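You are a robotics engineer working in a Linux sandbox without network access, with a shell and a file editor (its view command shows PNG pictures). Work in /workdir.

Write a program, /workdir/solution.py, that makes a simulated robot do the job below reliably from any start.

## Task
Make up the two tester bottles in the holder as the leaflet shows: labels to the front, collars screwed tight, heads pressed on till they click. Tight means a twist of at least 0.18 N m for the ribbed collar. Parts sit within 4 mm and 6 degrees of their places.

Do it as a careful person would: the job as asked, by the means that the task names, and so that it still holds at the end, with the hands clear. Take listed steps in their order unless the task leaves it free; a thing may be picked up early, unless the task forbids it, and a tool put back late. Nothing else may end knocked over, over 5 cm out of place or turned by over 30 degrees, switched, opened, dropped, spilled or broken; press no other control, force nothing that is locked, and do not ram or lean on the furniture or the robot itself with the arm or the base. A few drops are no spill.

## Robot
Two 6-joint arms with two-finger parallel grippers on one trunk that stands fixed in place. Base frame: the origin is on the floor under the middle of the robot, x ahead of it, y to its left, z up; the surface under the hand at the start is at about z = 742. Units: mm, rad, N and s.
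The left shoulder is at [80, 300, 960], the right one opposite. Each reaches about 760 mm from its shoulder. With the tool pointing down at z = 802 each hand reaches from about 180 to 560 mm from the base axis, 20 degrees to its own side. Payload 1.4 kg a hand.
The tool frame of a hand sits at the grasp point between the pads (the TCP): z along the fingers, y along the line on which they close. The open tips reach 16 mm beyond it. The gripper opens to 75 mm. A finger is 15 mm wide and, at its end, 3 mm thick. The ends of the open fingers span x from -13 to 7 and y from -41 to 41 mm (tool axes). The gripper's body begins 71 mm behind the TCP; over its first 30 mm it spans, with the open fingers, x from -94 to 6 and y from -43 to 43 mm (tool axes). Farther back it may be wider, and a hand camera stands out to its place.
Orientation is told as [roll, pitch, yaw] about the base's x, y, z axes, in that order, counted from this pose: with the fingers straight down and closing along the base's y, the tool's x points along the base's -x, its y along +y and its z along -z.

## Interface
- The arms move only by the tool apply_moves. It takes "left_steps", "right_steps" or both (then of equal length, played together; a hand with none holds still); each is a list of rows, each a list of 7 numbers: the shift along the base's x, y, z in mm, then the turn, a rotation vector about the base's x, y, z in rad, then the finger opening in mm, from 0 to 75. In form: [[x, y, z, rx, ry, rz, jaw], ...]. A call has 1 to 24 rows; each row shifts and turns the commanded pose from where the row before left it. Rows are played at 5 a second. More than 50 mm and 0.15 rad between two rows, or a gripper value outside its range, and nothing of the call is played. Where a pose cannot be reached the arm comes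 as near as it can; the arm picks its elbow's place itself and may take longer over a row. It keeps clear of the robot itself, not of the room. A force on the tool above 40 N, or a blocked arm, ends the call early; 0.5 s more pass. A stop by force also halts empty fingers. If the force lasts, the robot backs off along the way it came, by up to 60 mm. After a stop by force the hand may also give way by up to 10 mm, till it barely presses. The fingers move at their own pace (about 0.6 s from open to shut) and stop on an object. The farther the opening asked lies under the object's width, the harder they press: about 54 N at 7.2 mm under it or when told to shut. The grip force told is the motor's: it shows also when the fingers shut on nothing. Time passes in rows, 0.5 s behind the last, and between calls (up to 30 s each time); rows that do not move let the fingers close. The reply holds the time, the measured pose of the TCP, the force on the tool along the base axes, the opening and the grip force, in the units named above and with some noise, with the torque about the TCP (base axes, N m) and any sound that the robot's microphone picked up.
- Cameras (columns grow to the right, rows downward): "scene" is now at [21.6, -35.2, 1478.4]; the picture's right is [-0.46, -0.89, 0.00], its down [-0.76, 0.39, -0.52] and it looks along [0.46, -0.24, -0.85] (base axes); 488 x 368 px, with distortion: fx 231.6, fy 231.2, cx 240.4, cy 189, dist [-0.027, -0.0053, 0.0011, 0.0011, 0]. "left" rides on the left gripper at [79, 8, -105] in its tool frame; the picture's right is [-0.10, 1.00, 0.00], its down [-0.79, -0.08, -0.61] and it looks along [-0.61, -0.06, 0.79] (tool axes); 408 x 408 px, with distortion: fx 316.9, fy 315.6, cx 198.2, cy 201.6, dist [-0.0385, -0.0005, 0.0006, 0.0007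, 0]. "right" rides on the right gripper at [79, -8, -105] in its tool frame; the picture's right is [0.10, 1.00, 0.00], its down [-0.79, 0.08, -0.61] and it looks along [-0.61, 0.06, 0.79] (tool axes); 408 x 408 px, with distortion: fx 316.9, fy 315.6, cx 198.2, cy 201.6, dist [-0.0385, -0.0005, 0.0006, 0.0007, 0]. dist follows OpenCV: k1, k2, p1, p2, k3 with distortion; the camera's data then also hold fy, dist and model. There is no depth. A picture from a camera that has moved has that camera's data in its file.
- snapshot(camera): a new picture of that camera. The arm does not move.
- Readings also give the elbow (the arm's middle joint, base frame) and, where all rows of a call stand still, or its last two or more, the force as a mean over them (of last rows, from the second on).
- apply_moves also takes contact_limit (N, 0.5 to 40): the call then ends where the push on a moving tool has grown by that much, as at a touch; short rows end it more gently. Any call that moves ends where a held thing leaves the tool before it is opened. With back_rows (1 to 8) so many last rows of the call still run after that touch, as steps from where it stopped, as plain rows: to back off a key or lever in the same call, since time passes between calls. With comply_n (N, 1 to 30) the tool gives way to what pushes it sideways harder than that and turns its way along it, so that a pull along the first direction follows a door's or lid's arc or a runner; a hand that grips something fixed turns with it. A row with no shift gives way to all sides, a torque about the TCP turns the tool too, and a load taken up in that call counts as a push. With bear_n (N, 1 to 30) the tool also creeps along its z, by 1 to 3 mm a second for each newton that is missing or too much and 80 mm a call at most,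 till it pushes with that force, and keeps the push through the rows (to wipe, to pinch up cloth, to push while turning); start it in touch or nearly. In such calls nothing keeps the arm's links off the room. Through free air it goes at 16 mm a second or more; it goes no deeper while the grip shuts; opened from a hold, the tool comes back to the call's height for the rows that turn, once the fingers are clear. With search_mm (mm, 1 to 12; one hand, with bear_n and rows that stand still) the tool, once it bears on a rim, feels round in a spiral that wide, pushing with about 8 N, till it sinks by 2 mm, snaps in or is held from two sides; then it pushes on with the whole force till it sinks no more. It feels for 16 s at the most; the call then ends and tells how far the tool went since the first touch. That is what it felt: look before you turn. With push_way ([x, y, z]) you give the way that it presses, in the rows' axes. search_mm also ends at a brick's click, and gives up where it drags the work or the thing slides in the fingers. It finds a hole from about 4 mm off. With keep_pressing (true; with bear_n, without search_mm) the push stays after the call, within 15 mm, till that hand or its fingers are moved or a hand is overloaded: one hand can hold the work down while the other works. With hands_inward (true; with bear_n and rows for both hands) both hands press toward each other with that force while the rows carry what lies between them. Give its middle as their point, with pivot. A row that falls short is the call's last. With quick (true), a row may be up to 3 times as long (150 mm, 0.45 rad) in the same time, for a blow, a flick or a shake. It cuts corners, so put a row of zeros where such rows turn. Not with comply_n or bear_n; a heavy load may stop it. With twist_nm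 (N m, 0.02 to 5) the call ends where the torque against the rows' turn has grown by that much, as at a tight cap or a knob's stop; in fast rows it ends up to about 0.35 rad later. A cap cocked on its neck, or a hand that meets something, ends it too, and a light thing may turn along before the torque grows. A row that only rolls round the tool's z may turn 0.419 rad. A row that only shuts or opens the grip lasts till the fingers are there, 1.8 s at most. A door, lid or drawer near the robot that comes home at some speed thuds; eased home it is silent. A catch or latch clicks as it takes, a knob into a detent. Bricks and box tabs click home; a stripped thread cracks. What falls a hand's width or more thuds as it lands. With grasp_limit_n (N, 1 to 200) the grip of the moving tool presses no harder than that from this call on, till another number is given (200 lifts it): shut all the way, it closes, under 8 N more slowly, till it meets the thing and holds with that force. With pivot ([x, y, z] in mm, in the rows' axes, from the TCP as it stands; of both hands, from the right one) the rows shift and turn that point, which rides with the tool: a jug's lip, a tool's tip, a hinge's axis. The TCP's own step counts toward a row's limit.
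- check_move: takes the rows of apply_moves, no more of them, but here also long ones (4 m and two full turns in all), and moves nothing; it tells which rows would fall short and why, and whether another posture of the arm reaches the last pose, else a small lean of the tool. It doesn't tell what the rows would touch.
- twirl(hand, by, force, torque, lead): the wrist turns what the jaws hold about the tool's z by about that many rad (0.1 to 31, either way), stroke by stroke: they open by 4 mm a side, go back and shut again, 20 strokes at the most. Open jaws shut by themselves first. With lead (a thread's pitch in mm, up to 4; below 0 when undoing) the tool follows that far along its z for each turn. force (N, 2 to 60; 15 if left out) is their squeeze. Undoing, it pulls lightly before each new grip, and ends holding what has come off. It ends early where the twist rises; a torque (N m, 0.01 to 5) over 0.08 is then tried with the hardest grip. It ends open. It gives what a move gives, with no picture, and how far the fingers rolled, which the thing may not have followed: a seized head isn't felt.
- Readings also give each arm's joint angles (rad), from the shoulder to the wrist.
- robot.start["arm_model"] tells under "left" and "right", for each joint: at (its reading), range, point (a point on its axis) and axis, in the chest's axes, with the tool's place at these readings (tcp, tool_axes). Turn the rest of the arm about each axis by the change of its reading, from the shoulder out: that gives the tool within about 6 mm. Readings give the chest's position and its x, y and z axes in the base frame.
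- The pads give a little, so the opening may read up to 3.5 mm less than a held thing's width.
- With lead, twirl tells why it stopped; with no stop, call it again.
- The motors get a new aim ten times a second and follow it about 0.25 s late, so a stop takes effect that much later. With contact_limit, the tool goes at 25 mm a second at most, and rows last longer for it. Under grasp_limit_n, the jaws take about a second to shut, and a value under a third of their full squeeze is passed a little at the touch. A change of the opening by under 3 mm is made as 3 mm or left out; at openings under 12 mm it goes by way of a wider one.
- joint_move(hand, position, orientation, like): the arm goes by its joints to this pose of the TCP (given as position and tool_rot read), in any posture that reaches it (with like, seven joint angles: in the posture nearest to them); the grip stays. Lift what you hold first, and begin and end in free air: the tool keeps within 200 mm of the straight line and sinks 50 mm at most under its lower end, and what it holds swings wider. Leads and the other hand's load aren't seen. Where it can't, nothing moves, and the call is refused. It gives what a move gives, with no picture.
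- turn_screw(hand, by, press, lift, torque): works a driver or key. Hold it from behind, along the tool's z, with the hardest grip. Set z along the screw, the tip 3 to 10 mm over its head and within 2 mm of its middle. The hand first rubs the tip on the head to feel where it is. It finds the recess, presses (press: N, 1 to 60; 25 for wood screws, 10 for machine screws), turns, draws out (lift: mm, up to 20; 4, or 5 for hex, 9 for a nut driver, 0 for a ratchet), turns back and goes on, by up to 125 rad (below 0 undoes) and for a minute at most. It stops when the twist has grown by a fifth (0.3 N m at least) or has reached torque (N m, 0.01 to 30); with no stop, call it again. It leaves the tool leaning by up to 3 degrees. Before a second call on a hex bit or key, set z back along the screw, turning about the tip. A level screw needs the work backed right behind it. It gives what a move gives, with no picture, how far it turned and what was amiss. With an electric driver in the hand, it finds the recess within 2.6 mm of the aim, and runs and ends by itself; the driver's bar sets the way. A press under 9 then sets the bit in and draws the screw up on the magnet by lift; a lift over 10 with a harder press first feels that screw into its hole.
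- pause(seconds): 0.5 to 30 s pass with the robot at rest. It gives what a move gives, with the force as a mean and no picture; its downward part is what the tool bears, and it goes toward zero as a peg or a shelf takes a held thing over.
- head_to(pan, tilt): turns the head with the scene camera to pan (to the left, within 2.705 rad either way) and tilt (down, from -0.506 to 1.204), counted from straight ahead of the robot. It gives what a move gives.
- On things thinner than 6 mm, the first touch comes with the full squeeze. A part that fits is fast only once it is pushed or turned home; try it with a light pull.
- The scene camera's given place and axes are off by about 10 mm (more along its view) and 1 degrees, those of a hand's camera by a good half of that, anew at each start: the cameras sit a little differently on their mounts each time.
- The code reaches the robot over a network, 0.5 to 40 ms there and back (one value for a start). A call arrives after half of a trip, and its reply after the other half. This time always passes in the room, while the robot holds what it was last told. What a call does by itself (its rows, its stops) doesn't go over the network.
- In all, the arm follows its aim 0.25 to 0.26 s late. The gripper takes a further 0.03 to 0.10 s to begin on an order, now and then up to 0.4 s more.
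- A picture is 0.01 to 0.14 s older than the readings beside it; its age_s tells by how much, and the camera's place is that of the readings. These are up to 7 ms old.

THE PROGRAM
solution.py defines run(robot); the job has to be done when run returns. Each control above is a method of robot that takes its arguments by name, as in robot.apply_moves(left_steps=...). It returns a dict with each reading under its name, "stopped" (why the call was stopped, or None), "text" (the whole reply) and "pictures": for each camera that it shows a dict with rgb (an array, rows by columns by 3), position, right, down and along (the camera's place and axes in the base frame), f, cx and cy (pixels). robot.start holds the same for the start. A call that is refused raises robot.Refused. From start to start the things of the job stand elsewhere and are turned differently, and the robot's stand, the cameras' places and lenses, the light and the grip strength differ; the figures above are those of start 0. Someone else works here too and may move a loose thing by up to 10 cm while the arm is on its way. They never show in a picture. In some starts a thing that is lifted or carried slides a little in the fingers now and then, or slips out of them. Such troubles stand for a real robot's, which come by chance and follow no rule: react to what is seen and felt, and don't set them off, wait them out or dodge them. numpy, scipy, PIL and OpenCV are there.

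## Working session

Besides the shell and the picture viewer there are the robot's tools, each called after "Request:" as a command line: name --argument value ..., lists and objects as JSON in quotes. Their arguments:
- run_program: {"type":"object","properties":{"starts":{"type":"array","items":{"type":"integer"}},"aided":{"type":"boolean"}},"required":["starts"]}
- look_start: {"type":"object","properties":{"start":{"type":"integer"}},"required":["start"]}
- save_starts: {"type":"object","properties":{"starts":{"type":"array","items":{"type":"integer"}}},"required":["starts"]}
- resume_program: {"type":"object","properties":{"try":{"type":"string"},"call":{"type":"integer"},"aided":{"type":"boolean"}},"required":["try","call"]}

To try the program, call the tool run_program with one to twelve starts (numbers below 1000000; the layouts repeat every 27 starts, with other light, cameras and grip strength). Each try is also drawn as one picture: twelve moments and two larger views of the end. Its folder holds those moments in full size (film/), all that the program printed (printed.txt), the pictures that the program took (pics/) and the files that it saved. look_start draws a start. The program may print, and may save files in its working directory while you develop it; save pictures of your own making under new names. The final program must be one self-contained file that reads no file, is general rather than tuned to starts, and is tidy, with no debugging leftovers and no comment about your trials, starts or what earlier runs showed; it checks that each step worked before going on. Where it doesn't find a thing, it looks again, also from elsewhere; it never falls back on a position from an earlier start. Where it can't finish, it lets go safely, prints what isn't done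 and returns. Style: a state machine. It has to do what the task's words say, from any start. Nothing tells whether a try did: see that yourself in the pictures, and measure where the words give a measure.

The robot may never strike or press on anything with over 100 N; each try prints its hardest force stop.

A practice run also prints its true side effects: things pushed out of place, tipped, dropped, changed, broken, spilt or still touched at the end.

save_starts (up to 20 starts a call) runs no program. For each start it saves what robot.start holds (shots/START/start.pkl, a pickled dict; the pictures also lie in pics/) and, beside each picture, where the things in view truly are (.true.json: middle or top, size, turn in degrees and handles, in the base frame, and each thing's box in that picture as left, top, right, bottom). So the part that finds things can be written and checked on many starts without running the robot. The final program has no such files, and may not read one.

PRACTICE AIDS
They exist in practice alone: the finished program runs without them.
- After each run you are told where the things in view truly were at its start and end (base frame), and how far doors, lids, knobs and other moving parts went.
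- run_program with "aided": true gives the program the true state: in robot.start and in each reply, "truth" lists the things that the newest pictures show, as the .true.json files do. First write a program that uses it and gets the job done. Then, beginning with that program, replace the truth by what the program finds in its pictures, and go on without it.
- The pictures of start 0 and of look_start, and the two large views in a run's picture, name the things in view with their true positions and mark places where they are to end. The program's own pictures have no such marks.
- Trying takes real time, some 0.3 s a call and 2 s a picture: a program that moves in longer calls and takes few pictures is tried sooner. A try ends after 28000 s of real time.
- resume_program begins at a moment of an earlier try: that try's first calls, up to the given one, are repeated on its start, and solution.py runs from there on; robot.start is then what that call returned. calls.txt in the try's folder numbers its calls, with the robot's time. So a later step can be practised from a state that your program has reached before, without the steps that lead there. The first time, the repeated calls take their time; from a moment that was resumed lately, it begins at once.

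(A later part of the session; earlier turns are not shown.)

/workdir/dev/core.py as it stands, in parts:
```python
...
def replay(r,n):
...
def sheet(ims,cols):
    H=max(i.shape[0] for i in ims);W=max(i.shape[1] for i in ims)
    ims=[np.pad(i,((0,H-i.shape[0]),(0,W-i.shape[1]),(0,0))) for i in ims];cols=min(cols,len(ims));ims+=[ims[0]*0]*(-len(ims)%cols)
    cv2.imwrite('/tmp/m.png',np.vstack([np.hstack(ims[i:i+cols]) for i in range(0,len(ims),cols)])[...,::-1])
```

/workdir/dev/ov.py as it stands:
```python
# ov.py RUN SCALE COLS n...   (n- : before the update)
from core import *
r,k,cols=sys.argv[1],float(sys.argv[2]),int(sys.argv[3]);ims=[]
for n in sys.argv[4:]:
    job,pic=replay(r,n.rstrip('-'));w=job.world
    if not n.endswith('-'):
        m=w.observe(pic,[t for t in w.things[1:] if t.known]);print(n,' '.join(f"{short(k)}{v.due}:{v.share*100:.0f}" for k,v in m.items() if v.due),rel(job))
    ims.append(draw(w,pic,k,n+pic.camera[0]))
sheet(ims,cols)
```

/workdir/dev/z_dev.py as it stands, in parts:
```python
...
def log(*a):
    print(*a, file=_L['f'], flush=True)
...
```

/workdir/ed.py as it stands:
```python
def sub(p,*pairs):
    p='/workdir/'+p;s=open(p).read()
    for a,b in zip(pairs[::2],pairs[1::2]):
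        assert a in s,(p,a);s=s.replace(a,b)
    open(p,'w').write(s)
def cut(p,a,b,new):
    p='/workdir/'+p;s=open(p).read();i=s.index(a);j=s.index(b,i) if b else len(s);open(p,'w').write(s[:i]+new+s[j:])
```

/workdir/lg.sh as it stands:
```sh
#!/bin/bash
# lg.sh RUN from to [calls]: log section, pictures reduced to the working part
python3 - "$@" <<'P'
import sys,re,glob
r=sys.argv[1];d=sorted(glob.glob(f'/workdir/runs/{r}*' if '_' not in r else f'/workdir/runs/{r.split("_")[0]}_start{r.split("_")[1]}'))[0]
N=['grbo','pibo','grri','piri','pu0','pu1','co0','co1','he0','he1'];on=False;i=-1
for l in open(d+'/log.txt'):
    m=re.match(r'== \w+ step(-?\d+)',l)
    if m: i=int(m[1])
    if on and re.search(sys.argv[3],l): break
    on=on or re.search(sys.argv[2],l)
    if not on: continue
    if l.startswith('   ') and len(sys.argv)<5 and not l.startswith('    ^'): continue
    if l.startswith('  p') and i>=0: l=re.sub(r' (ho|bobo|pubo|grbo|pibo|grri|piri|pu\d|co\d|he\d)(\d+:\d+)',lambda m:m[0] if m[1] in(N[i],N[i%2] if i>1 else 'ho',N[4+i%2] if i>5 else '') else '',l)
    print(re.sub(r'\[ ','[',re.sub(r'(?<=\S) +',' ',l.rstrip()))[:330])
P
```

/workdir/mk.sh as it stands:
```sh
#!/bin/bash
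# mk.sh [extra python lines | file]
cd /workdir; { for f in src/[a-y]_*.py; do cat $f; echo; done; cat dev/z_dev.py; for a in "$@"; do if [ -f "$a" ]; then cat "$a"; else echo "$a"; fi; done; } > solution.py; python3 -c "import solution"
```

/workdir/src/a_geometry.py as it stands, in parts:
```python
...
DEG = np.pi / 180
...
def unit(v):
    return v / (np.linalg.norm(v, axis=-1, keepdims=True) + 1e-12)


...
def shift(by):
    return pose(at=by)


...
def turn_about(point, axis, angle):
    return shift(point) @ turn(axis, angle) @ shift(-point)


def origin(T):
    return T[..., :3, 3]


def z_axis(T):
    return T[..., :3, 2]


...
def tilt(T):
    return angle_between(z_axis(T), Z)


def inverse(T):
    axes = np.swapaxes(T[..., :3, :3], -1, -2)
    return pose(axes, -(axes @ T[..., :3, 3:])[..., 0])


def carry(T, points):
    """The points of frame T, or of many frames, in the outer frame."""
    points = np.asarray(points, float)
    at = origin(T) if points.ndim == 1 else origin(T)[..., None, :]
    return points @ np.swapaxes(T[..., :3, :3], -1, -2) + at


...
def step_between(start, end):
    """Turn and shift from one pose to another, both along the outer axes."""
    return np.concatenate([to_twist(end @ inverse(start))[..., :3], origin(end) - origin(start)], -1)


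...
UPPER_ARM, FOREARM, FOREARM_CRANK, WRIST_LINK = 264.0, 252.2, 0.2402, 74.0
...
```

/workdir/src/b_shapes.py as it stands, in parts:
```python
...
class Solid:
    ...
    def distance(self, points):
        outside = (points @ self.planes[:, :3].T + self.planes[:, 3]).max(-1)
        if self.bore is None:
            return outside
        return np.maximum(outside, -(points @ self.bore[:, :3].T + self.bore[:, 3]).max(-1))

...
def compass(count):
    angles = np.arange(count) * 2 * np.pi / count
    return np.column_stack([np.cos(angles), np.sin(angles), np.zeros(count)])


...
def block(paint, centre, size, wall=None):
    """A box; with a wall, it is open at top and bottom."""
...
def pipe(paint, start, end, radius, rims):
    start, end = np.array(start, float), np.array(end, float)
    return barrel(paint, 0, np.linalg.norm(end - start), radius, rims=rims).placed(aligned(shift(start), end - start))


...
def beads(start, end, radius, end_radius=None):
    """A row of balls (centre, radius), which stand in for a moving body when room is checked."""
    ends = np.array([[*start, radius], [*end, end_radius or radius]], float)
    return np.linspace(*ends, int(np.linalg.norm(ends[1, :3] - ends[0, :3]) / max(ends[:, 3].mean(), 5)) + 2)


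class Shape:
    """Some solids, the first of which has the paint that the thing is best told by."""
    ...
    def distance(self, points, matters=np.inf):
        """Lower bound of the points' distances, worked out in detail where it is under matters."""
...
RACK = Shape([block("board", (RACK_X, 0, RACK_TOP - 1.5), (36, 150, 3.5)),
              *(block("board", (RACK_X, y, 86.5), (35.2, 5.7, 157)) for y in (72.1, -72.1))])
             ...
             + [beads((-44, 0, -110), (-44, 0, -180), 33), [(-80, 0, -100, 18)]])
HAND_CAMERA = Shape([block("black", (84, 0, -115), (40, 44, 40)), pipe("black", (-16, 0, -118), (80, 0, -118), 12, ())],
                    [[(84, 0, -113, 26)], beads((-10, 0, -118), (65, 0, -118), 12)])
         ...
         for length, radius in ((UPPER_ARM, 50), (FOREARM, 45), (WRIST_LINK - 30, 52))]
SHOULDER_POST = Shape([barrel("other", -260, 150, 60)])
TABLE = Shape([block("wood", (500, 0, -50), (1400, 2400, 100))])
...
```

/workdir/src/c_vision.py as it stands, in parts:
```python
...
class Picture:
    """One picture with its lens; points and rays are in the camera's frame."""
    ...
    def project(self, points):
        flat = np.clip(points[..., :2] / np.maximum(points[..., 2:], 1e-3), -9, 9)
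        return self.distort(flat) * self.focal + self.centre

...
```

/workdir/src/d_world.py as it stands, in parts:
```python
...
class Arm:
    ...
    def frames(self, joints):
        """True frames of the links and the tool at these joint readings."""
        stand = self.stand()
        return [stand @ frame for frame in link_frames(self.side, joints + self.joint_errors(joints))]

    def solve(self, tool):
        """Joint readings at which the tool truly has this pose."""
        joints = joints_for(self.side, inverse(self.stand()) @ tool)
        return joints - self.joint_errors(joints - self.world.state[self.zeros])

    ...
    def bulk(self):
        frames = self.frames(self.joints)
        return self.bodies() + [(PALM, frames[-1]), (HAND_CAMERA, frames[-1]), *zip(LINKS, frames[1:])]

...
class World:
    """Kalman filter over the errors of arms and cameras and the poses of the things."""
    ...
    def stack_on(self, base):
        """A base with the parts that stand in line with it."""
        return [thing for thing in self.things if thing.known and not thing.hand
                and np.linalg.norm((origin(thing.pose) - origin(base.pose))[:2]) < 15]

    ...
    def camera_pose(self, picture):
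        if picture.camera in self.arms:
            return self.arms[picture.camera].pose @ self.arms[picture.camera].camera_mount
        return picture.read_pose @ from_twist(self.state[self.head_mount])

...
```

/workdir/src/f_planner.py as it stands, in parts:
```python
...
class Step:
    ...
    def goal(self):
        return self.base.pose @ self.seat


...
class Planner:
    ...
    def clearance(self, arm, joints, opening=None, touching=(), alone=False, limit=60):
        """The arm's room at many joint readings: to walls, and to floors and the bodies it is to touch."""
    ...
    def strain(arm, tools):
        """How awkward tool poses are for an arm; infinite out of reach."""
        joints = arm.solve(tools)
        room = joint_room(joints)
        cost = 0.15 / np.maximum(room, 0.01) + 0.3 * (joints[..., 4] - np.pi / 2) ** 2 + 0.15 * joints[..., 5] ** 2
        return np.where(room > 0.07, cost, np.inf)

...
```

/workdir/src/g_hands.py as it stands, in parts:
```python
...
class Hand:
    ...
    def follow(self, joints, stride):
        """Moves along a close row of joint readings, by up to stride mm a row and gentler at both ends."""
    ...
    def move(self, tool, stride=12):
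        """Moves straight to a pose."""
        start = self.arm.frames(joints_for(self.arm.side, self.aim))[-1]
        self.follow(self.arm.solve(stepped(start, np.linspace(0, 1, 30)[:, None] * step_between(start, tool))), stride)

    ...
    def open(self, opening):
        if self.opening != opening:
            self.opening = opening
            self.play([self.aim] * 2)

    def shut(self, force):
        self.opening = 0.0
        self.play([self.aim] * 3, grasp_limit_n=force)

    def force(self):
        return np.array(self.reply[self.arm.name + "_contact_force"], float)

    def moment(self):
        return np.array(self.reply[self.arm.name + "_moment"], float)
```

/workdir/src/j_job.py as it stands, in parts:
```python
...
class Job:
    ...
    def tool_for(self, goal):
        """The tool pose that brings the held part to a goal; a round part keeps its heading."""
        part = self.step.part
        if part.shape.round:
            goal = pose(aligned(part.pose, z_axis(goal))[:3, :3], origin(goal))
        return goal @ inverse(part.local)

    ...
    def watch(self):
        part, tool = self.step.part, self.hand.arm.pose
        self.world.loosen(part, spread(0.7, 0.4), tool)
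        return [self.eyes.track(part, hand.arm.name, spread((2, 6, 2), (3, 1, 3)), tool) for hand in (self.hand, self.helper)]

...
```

View /workdir/start0/pics/000_scene.png

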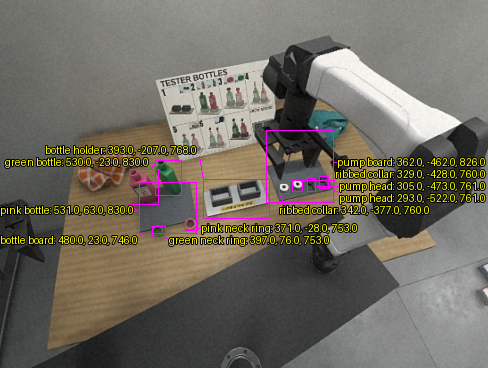

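```bash
cd /workdir && ./lg.sh 009 '== PICK step6' 'c273' c; grep -n "leant" runs/*/log.txt | cut -c1-260; cat runs/009_start3/printed.txt | tail; sed -n 262,276p runs/009_start3/calls.txt | cut -c1-400; cat dev/core.py; ls runs/009_start3/film
```

```text
== PICK step6 collar call263 cpu52
   c264 t317 l n19 d[-104.9 568.8 94.3] r[-2.3 26.2 84.9] j75 -> [235.9 510. 1035.4] F[3.6 2.5 2. ] M[0.03, 0.02, 0.04] g75.0/0.1
      lag [-2.1 1.5 0.6] [-7.8 5.4 -8.1 8.6 -1.2 -15.2]
   c265 t320 r n14 d[7. -194.3 -161.2] r[-19.7 19.1 50.9] j27 -> [429.8 -334.1 818.1] F[-2. 0.5 0.7] M[-0.02, 0.06, -0.02] g27.1/0.1
   c266 t322 r n2 d[0. 0. 0.] r[0. 0. 0.] j48 -> [430.9 -334. 818.6] F[-2.5 0.7 0. ] M[0.0, 0.03, -0.03] g48.1/0.1
  p123 r grbo38:97 co0135:81 T[-8.8 -0.4 7.1] T[-6.3 1. 6.8]
   c268 t323 r n4 d[1. 10. -27.5] r[0.1 0.3 -0. ] j48 -> [433. -326.7 791.1] F[-0.9 -0.9 1.3] M[-0.03, -0.03, 0.03] g48.1/0.1
      lag [-1.2 1.7 -0.6] [4.3 0.1 2.5 0.9 0.9 2.4]
  p124 r grbo19:100 co0137:82 T[-6.1 -0.1 7.1] T[-4.7 1.1 6.8]
   c270 t325 r n4 d[0.8 6.7 -17.2] r[0. 0.1 -0.1] j48 -> [435.4 -319. 774.2] F[-3.7 1.7 1.8] M[0.03, 0.02, -0.02] g48.1/0.0
      lag [-2.5 0.2 -0.7] [-0.2 -5.2 12.9 -7.2 0.8 1. ]
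   c271 t326 r n2 d[-0.5 -0.3 -0.1] r[-0. -0. -0.] j48 -> [435.8 -319.2 774.1] F[-1.1 -0.3 1.4] M[-0.02, 0.02, -0.02] g48.1/0.1
      lag [-2.6 0.1 -0.5] [0.2 -5.5 11.9 -4.9 2.7 0.5]
   c272 t327 r n2 d[-0.8 -0. -0.1] r[-0. 0. -0.] j48 -> [436.3 -319.6 773.4] F[1.7 -1.3 1.3] M[0.0, -0.07, 0.03] g48.1/0.0 {'the right forearm leant on something, up to 4 N': ''}
      lag [-3.1 0.4 0.2] [0.5 -3.3 4.3 8.1 1.8 0.3]
runs/009_start3/log.txt:381:   c272 t327 r n2 d[-0.8 -0.  -0.1] r[-0.  0. -0.] j48  -> [ 436.3 -319.6  773.4] F[ 1.7 -1.3  1.3] M[0.0, -0.07, 0.03] g48.1/0.0  {'the right forearm leant on something, up to 4 N': ''}
  File "solution.py", line 1723, in _advance
    _adv(job)
    ~~~~^^^^^
  File "solution.py", line 1495, in advance
    self.state = getattr(self, self.state.name.lower())()
                 ~~~~~~~~~~~~~~~~~~~~~~~~~~~~~~~~~~~~~~^^
  File "solution.py", line 1625, in insert
    raise Trouble("blocked")
<run_path>.Trouble: blocked

262 311.5 s snapshot
263 311.9 s snapshot
264 317.0 s apply_moves
265 320.5 s apply_moves
266 321.6 s apply_moves
267 321.6 s snapshot
268 323.2 s apply_moves
269 323.2 s snapshot
270 325.0 s apply_moves
271 325.9 s apply_moves
272 326.8 s apply_moves
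273 327.7 s apply_moves
274 327.7 s snapshot
275 330.5 s apply_moves
276 331.8 s apply_moves
import glob,os
os.environ.setdefault('OMP_NUM_THREADS','1');os.environ.setdefault('OPENBLAS_NUM_THREADS','1')
for _f in sorted(glob.glob('/workdir/src/[a-y]_*.py'))+['/workdir/dev/z_dev.py']: exec(compile(open(_f).read(),_f,'exec'))
np.set_printoptions(suppress=True,linewidth=200,precision=2)
L=_L;load=_load;short=_short;rel=_rel;true=_true
def rundir(r): return sorted(glob.glob(f'/workdir/runs/{r}*' if '_' not in r else f'/workdir/runs/{r.split("_")[0]}_start{r.split("_")[1]}'))[0]
def replay(r,n):
    d=rundir(r);job=_load(f'{d}/st/p{int(n):03d}.job',None);_L['job']=job
    cam,data,_L['truth']=pickle.load(open(f'{d}/st/p{int(n):03d}.pkl','rb'));data['rgb']=cv2.imdecode(data['rgb'],1)
    pic=Picture(cam,data);pic.rgb=data['rgb'];arm=job.world.arms.get(cam)
    for t,c in zip(job.world.bottles,COLOURS): t.shape=bottle_shape(c)
    for t,c in zip(job.world.rings,COLOURS): t.shape=ring_shape(c)
    if arm: arm.move_to(pic.read_pose@inverse(arm.read_mount))
    job.eyes.picture=pic
    return job,pic
def draw(w,pic,k=1.5,label=''):
    im=cv2.resize(pic.rgb,None,fx=k,fy=k,interpolation=cv2.INTER_CUBIC)
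    ts=[t for t in w.things[1:] if t.known]
    if ts:
        o=w.outline(pic,ts)[0]
        for p in ((o.pixel+.5)*k-.5).round().astype(int): im[p[1],p[0]]=(255,255,0) if im[p[1],p[0]].mean()<150 else (255,0,0)
    if pic.camera!='scene': im=np.ascontiguousarray(im[::-1,::-1])
    cv2.putText(im,label,(3,14),0,.5,(0,255,255),1);return im
def sheet(ims,cols):
    H=max(i.shape[0] for i in ims);W=max(i.shape[1] for i in ims)
    ims=[np.pad(i,((0,H-i.shape[0]),(0,W-i.shape[1]),(0,0))) for i in ims];cols=min(cols,len(ims));ims+=[ims[0]*0]*(-len(ims)%cols)
    cv2.imwrite('/tmp/m.png',np.vstack([np.hstack(ims[i:i+cols]) for i in range(0,len(ims),cols)])[...,::-1])
00_0s.png
01_20s.png
02_39s.png
03_64s.png
04_83s.png
05_107s.png
06_129s.png
07_164s.png
08_194s.png
09_244s.png
10_289s.png
11_352s.png
```

View /workdir/runs/009_start3/film.png

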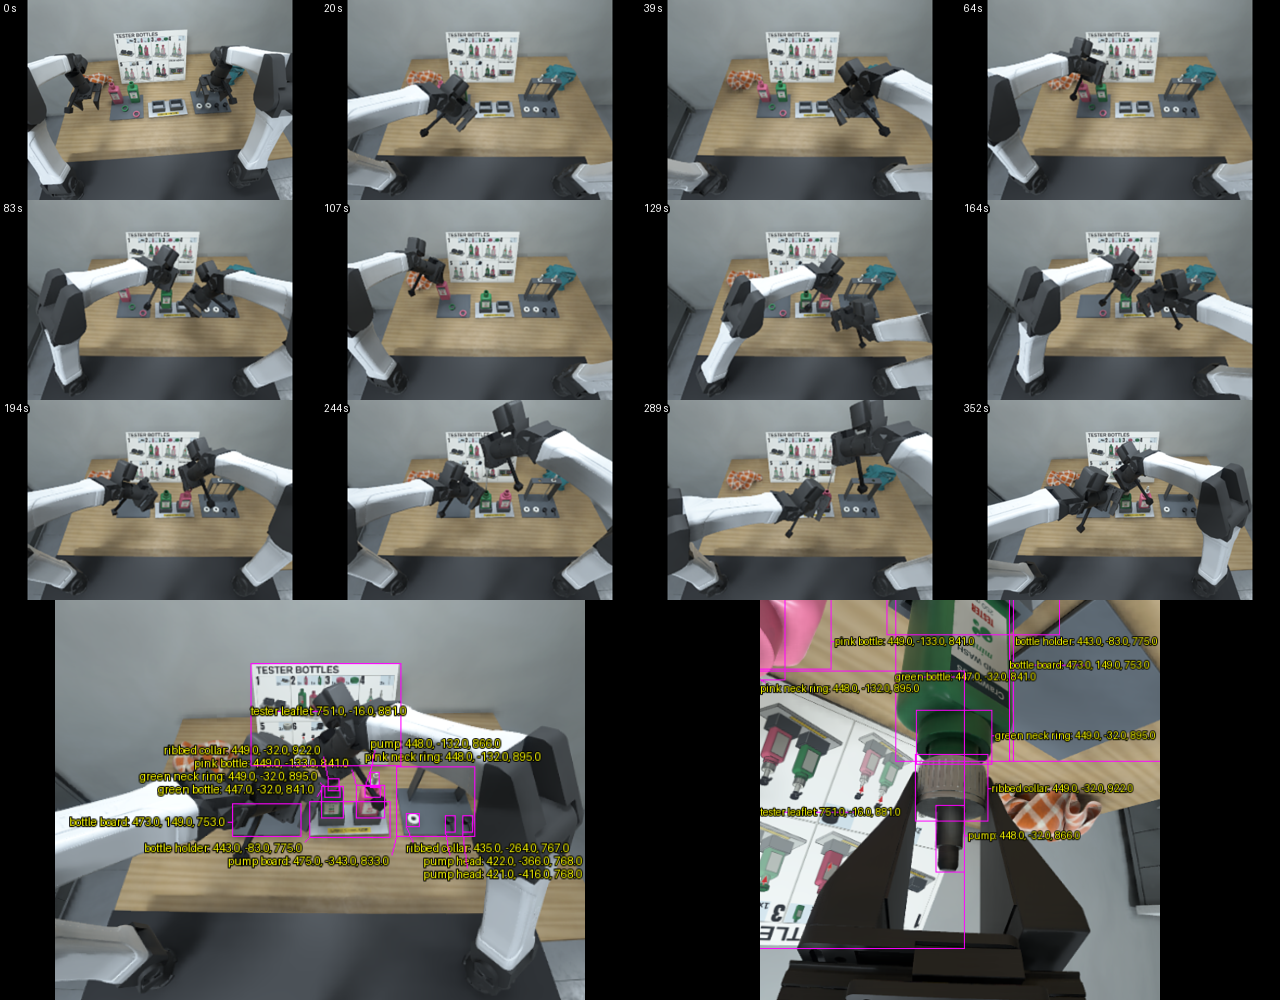

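```bash
cd /workdir/dev && cat > t6.py <<'E'
from core import *
job,pic=replay('009',125);w=job.world;arm=w.arms['right'];fr=arm.frames(arm.joints)
print('joints',arm.joints,'tilt',180-tilt(arm.pose)/DEG)
B=w.pump_board.pose
for n,f in zip('col up fore link wrist tool'.split(),fr): print(n,origin(inverse(B)@f),z_axis(inverse(B)@f))
for n,(s,T) in zip('f f palm cam up fore link'.split(),arm.bulk()):
    c=carry(inverse(B)@T,s.balls[:,:3]);d=RACK.distance(c)-s.balls[:,3];print(n,d.min(),c[d.argmin()],s.balls[d.argmin()],'floor',(c[:,2]-s.balls[:,3]).min())
E
python3 t6.py; python3 ov.py 009 1.2 3 123 125 129; ls ../runs/009_start3/pics | head -3; python3 -c "
import cv2;print(cv2.imread('../runs/009_start3/film/09_244s.png').shape)"
```

```text
joints [-0.17  0.63  1.88  0.59  1.04 -1.44] tilt 29.85626716944094
col [-417.16   41.44  212.51] [-0.01 -0.    1.  ]
up [-397.44   38.14  212.67] [ 0.57 -0.1   0.81]
fore [-246.2    12.48  427.53] [ 0.76 -0.13 -0.64]
link [-54.7  -19.37 266.54] [ 0.06 -0.01 -1.  ]
wrist [-50.42 -19.98 192.66] [ 0.13  0.48 -0.87]
tool [-37.45  22.53  26.47] [ 0.13  0.48 -0.87]
f 83.26278150427976 [-63.96  75.58 128.02] [-90.  13. -66.  11.] floor 9.982954504784427
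f 11.747525349283059 [  7.95  57.75 129.08] [-90. -13. -66.  11.] floor 10.709224651760737
palm 16.658196556782478 [ -2.36  45.72 133.52] [-80. -30. -77.  16.] floor 80.77570282723407
cam 69.30344060392643 [-51.   -25.79 133.74] [ -10.    0. -118.   12.] floor 56.53731264183534
up 226.49769250977198 [-246.2    12.48  427.53] [  0.   0. 264.  50.] floor 162.66674673051705
fore 53.28690084808784 [-54.7  -19.37 266.54] [  0.    0.  252.2  45. ] floor 221.53690084808784
link 30.455829733670186 [-52.16 -19.73 222.61] [ 0.  0. 44. 52.] floor 170.6117471124067
123 ho205:73 bobo24:90 pubo154:86 grbo38:97 pibo130:91 co0135:81 co191:84 he0141:59  T[-8.77 -0.43  7.07] T[-6.3   1.04  6.76]
125 ho140:78 bobo20:93 pubo100:94 pibo38:91 co0128:86 co169:100 he0155:55 he132:93  T[-5.83 -0.09  7.09] T[-4.53  1.15  6.74]
129 ho260:87 pubo305:63 grbo211:87 pibo160:90 grri60:63 piri42:85 pu083:83 pu118:54 co059:94 co150:92 he020:70 he12:100  seat[-2.68  2.79 65.43] ax[0.05 0.05] btilt0.1 inhand[-0.27 -0.09  6.28] a[-28.57   0.25] T[-3.53  1.19  6.98]/1 T[-4.12  1.28  6.54]
000_left.json
000_left.png
000_right.json
(400, 640, 3)
```

View /tmp/m.png

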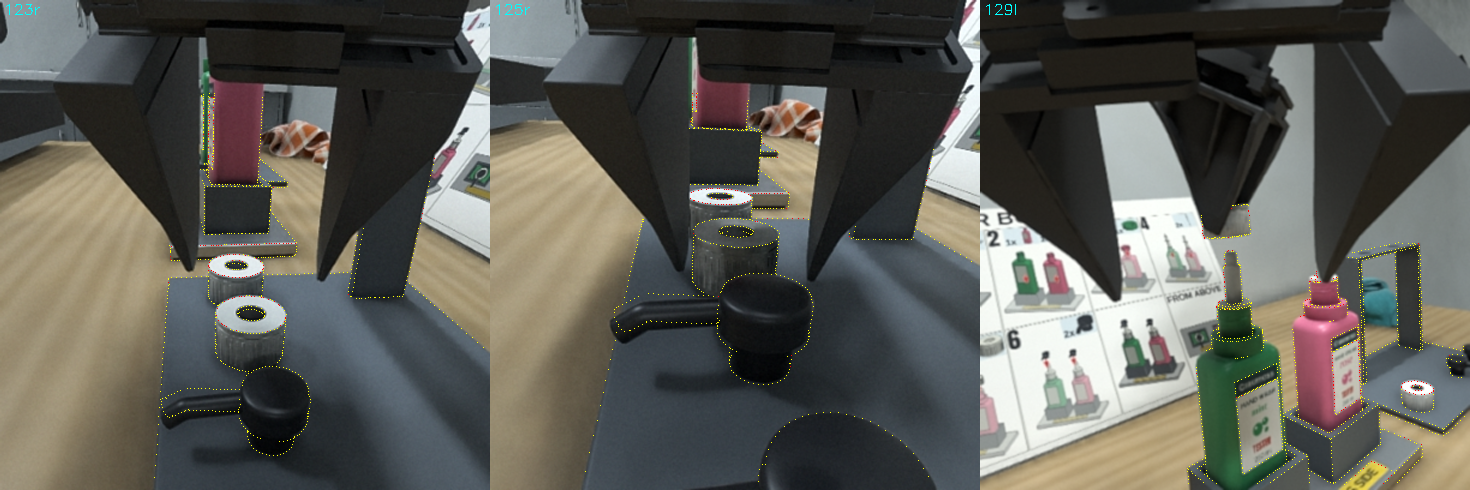

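```bash
cd /workdir/dev && cat > bulk.py <<'E'
from core import *
def over(w,pic,k=3,crop=None):
    im=cv2.resize(pic.rgb,None,fx=k,fy=k,interpolation=cv2.INTER_CUBIC);im=(255*(im/255)**.55).astype(np.uint8)
    C=inverse(w.camera_pose(pic))
    for arm in w.arms.values():
        if arm.name==pic.camera: continue
        m=np.zeros(im.shape[:2],np.uint8)
        for s,T in arm.bulk():
            c=carry(C@T,s.balls[:,:3]);p=(pic.project(c)+.5)*k
            for q,cc,r in zip(p,c,s.balls[:,3]):
                if cc[2]>30:
                    d=unit(cc);a=unit(np.cross(d,Y));b=np.cross(d,a);ring=cc+r*(compass(20)[:,:1]*a+compass(20)[:,1:2]*b)
                    cv2.fillPoly(m,[((pic.project(ring)+.5)*k).astype(np.int32)],255)
        cv2.drawContours(im,cv2.findContours(m,cv2.RETR_LIST,cv2.CHAIN_APPROX_NONE)[0],-1,(255,255,0),1)
    if crop:
        p=(pic.project(carry(C@w.arms[crop].pose,(-30,0,-130)))*k).astype(int);im=np.pad(im,((400,400),(400,400),(0,0)))[p[1]+150:p[1]+650,p[0]+150:p[0]+650]
    return im
if __name__=='__main__':
    ims=[]
    for s,a in ((0,'right'),(3,'right'),(3,'left'),(6,'left'),(9,'right'),(18,'left')):
        st=pickle.load(open(f'/workdir/shots/{s}/start.pkl','rb'));w=World(st);pic=Picture('scene',st['pictures']['scene']);pic.rgb=np.array(st['pictures']['scene']['rgb'])
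        ims.append(over(w,pic,3,a))
    sheet(ims,3)
E
python3 bulk.py; cp /tmp/m.png /tmp/m1.png; python3 - <<'E'
import cv2,numpy as np
a=[cv2.imread(f'/workdir/runs/009_start3/film/{n}.png') for n in('09_244s','05_107s','04_83s','02_39s')]
c=[a[0][0:230,300:530],a[1][30:260,100:330],a[2][50:280,200:430],a[3][60:290,320:550]]
im=np.hstack([cv2.resize(x,None,fx=1.7,fy=1.7,interpolation=cv2.INTER_CUBIC) for x in c]);cv2.imwrite('/tmp/m2.png',(255*(im/255)**.6).astype(np.uint8))
E
```

```text
(no output)
```

View /tmp/m1.png

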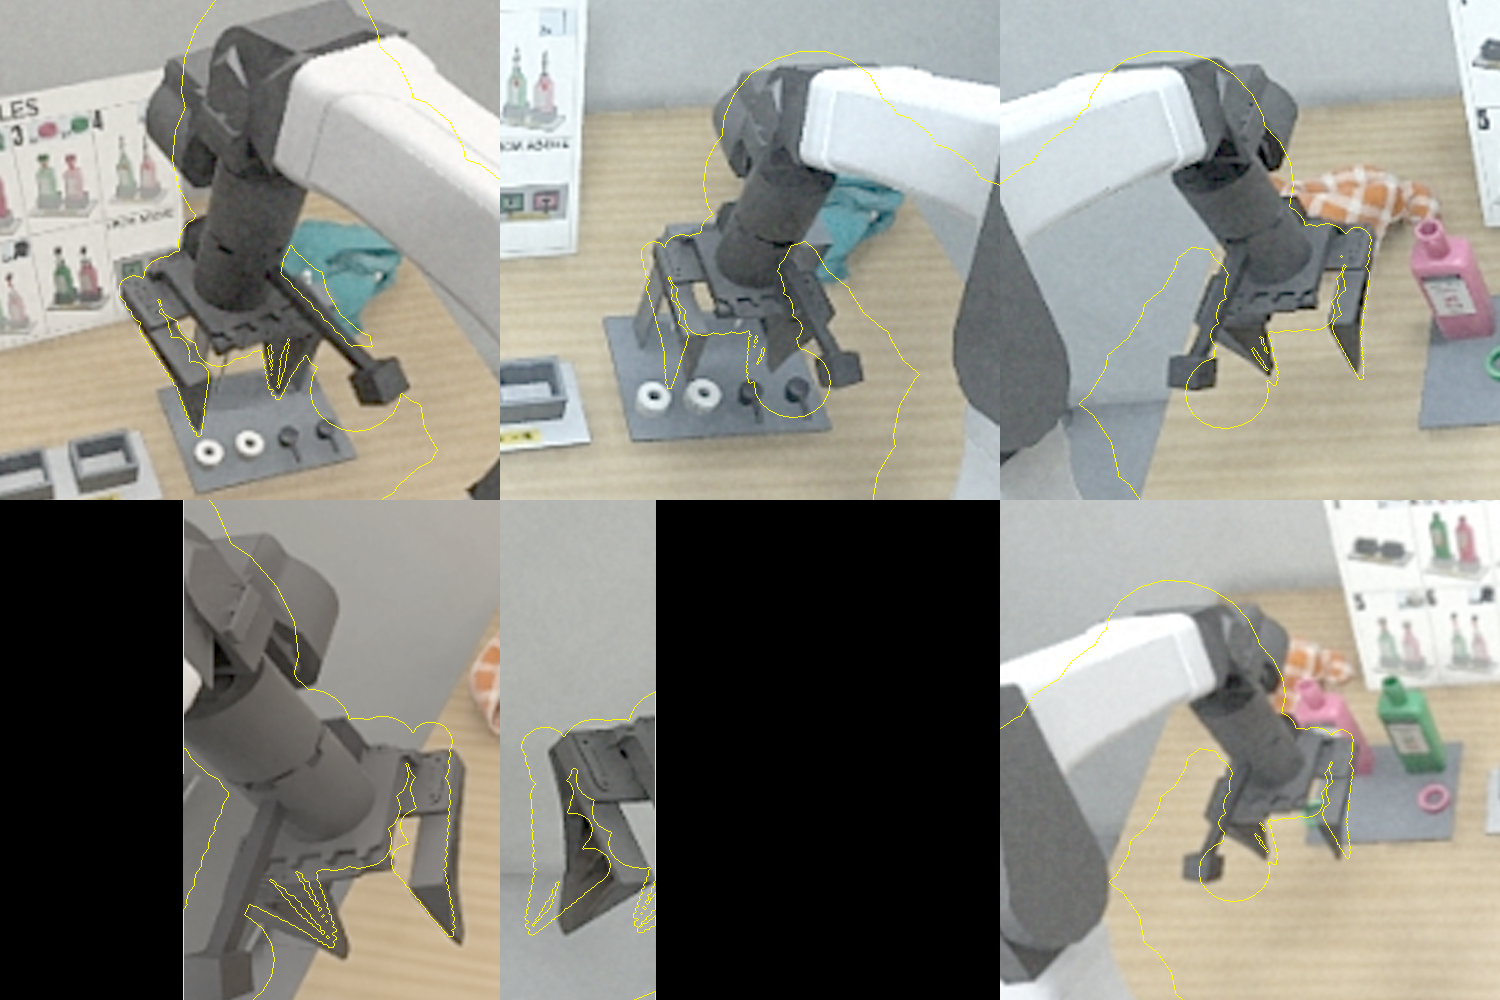

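View /tmp/m2.png

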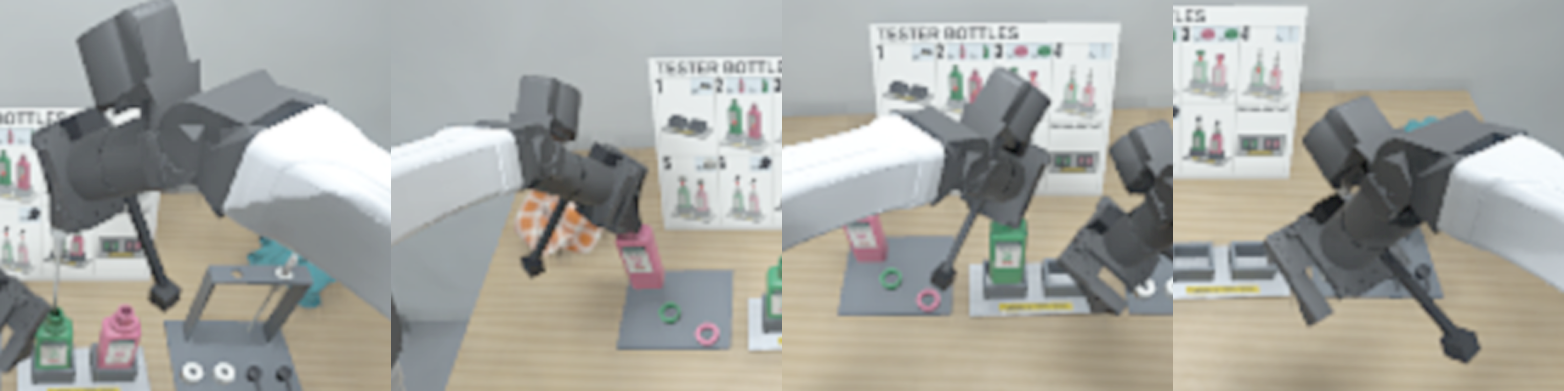

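```bash
cd /workdir && python3 - <<'E'
from ed import *
cut('src/b_shapes.py','HAND_CAMERA = ','SHOULDER_POST','''HAND_CAMERA = Shape([block("black", (94, 0, -124), (34, 46, 34)), pipe("black", (-16, 0, -120), (90, 0, -124), 12, ())],
                    [beads((94, -9, -124), (94, 9, -124), 20), beads((-10, 0, -120), (75, 0, -124), 12)])
LINKS = [Shape([pipe("other", start - radius * unit(end - start), end + radius * unit(end - start), radius, ())
                for start, end, radius in rods], [beads(*rod) for rod in rods])
         for rods in ([(0 * Z, UPPER_ARM * Z, 50)], [(0 * Z, FOREARM * Z, 45)],
                      [(0 * Z, WRIST_LINK * Z, 40), (-62 * X + 40 * Z, -62 * X + WRIST_LINK * Z, 42)])]
''')
E
cd dev; python3 bulk.py; python3 t6.py | tail -3
```

```text
up 226.49769250977198 [-246.2    12.48  427.53] [  0.   0. 264.  50.] floor 162.66674673051705
fore 53.28690084808784 [-54.7  -19.37 266.54] [  0.    0.  252.2  45. ] floor 221.53690084808784
link -13.973585244932394 [ 10.62 -30.21 196.28] [-62.   0.  74.  42.] floor 152.66277865626054
```

View /tmp/m.png

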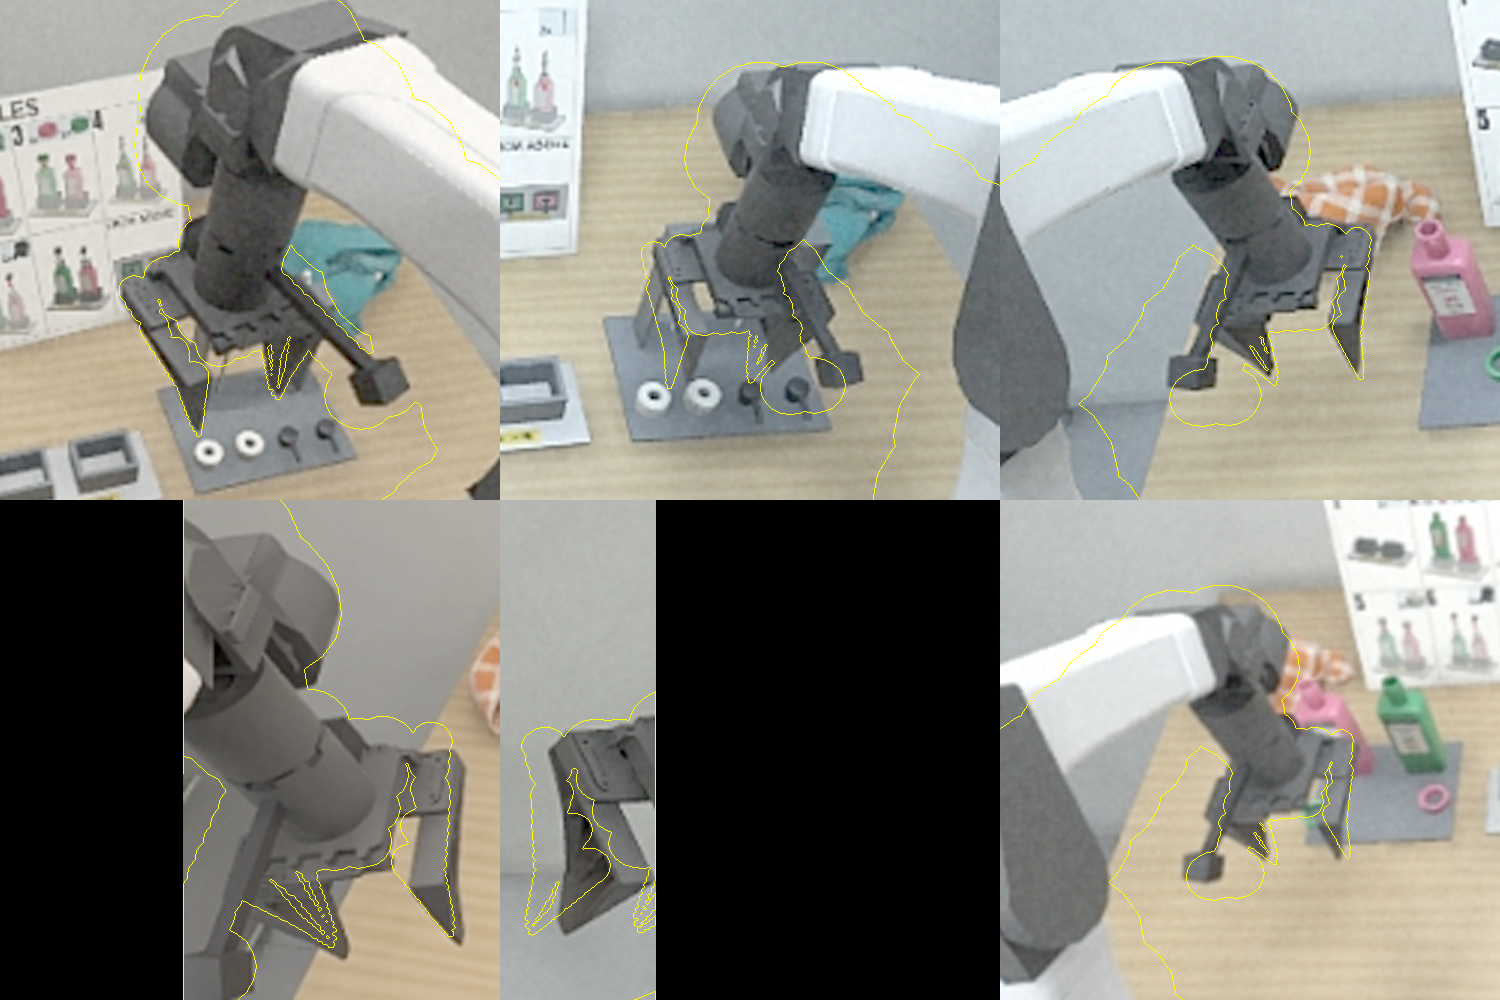

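```bash
cd /workdir && python3 - <<'E'
from ed import *
cut('src/b_shapes.py','HAND_CAMERA = ','LINKS','''HAND_CAMERA = Shape([block("black", (88, 0, -124), (36, 46, 50)), pipe("black", (-16, 0, -124), (85, 0, -130), 12, ())],
                    [beads((86, 0, -114), (90, 0, -134), 22), beads((-10, 0, -124), (70, 0, -130), 13)])
''')
sub('src/b_shapes.py','(-62 * X + 40 * Z, -62 * X + WRIST_LINK * Z, 42)','(-59 * X + 40 * Z, -59 * X + WRIST_LINK * Z, 39)')
E
cat > dev/e5.py <<'E'
RESUME='/workdir/runs/009_start3/st/c286_INSERT.job'
def EXPERIMENT(job):
    st,h,w=job.step,job.hand,job.world;arm=h.arm
    for z in (50,25,10,5):
        h.move(job.tool_for(st.goal@shift(z*Z)),5)
    job.watch()
    base=job.tool_for(st.goal@shift(5*Z));c=origin(st.goal)
    A=np.arange(-180,181,10)
    T=np.array([turn_about(c,Z,a*DEG)@base for a in A])
    ok=np.isfinite(job.planner.strain(arm,T));wl,fl=job.planner.clearance(arm,arm.solve(T),48,w.stack_on(st.base)+[st.part])
    log('ok',[(int(a),int(x)) for a,o,x in zip(A,ok,wl) if o])
    good=A[ok&(wl>12)];lo,hi=max(good.min(),-90),min(good.max(),70);log(lo,hi)
    cur=0;tot=0;dz=0
    def go(a0,a1,z0,z1,stride):
        h.follow(arm.solve(np.array([shift(z*Z)@turn_about(c,Z,a*DEG)@base for a,z in zip(np.linspace(a0,a1,20),np.linspace(z0,z1,20))])),stride)
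    for k in range(12):
        while cur>lo:
            nx=max(cur-20,lo);nz=dz-3*(cur-nx)/360
            go(cur,nx,dz,nz,30);tot+=cur-nx;cur=nx;dz=nz
            log(f'S tot{tot} a{cur} z{origin(arm.read_pose)[2]:.1f} lag{origin(h.aim)-origin(arm.read_pose)} rl{step_between(arm.read_pose,h.aim)[2]/DEG:.1f} F{h.force()} M{h.reply["right_moment"]} g{h.reply["right_finger_force"]}')
            if h.moment()[2]>0.25: break
        job.watch()
        if h.moment()[2]>0.25: break
        h.open(48);go(cur,hi,dz,dz,45);cur=hi;h.shut(20)
    log(h.reply['text'])
E
./mk.sh dev/e5.py
```

```text
(no output)
```

Request:
resume_program --try "009_start3" --call 286 --aided true

```text
start 3: the program ran to its end; ended at 524 s after 122 calls; force stops 0; side effects: tester ring1 is still touched; picture: runs/010_start3/film.png
truly, at the start (base frame, mm): green bottle middle [513.0, 99.0, 837.0], turned -90.0 degrees; green neck ring middle [457.0, 159.0, 763.0], turned 156.0 degrees; pump middle [523.0, -308.0, 862.0], turned -90.0 degrees; pink bottle middle [513.0, 199.0, 837.0], turned -90.0 degrees; pink neck ring middle [415.0, 93.0, 763.0], turned -1.0 degrees; ribbed collar middle [435.0, -264.0, 767.0], turned -90.0 degrees; pump head middle [422.0, -366.0, 768.0], turned -90.0 degrees; ribbed collar middle [435.0, -316.0, 767.0], turned -90.0 degrees; pump head middle [421.0, -416.0, 768.0], turned -90.0 degrees; pump board middle [475.0, -343.0, 833.0], turned -90.0 degrees; bottle board middle [473.0, 149.0, 753.0], turned -90.0 degrees; bottle holder middle [443.0, -83.0, 775.0], turned -89.0 degrees; orange towel middle [667.0, 377.0, 775.0], its own corners [[717.0, 260.0, 750.0], [622.0, 385.0, 752.0], [707.0, 418.0, 786.0], [704.0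, 301.0, 791.0]], 17% lying open; teal t-shirt middle [704.0, -541.0, 777.0], its own corners (two of the hem, then the upper outer ends) [[768.0, -558.0, 750.0], [737.0, -471.0, 750.0], [706.0, -445.0, 750.0], [750.0, -622.0, 750.0]], the middle of its top edge [604.0, -523.0, 751.0], 20% lying open; tester leaflet middle [751.0, -16.0, 881.0], turned -90.0 degrees
truly, at the end (base frame, mm): green bottle middle [446.0, -33.0, 841.0], turned -90.0 degrees; green neck ring middle [445.0, -33.0, 895.0], turned -17.0 degrees; pump middle [447.0, -33.0, 866.0], turned -56.0 degrees; pink bottle middle [449.0, -133.0, 841.0], turned -88.0 degrees; pink neck ring middle [448.0, -132.0, 895.0], turned -30.0 degrees; pump middle [448.0, -132.0, 866.0], turned -59.0 degrees; ribbed collar middle [435.0, -264.0, 767.0], turned -90.0 degrees; pump head middle [422.0, -366.0, 768.0], turned -90.0 degrees; ribbed collar middle [446.0, -33.0, 916.0], turned -53.0 degrees; pump head middle [421.0, -416.0, 768.0], turned -90.0 degrees; bottle holder middle [443.0, -83.0, 775.0], turned -89.0 degrees; bottle board middle [473.0, 149.0, 753.0], turned -90.0 degrees; tester leaflet middle [751.0, -16.0, 881.0], turned -90.0 degrees; pump board middle [475.0, -343.0, 833.0], turned -90.0 degrees
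```

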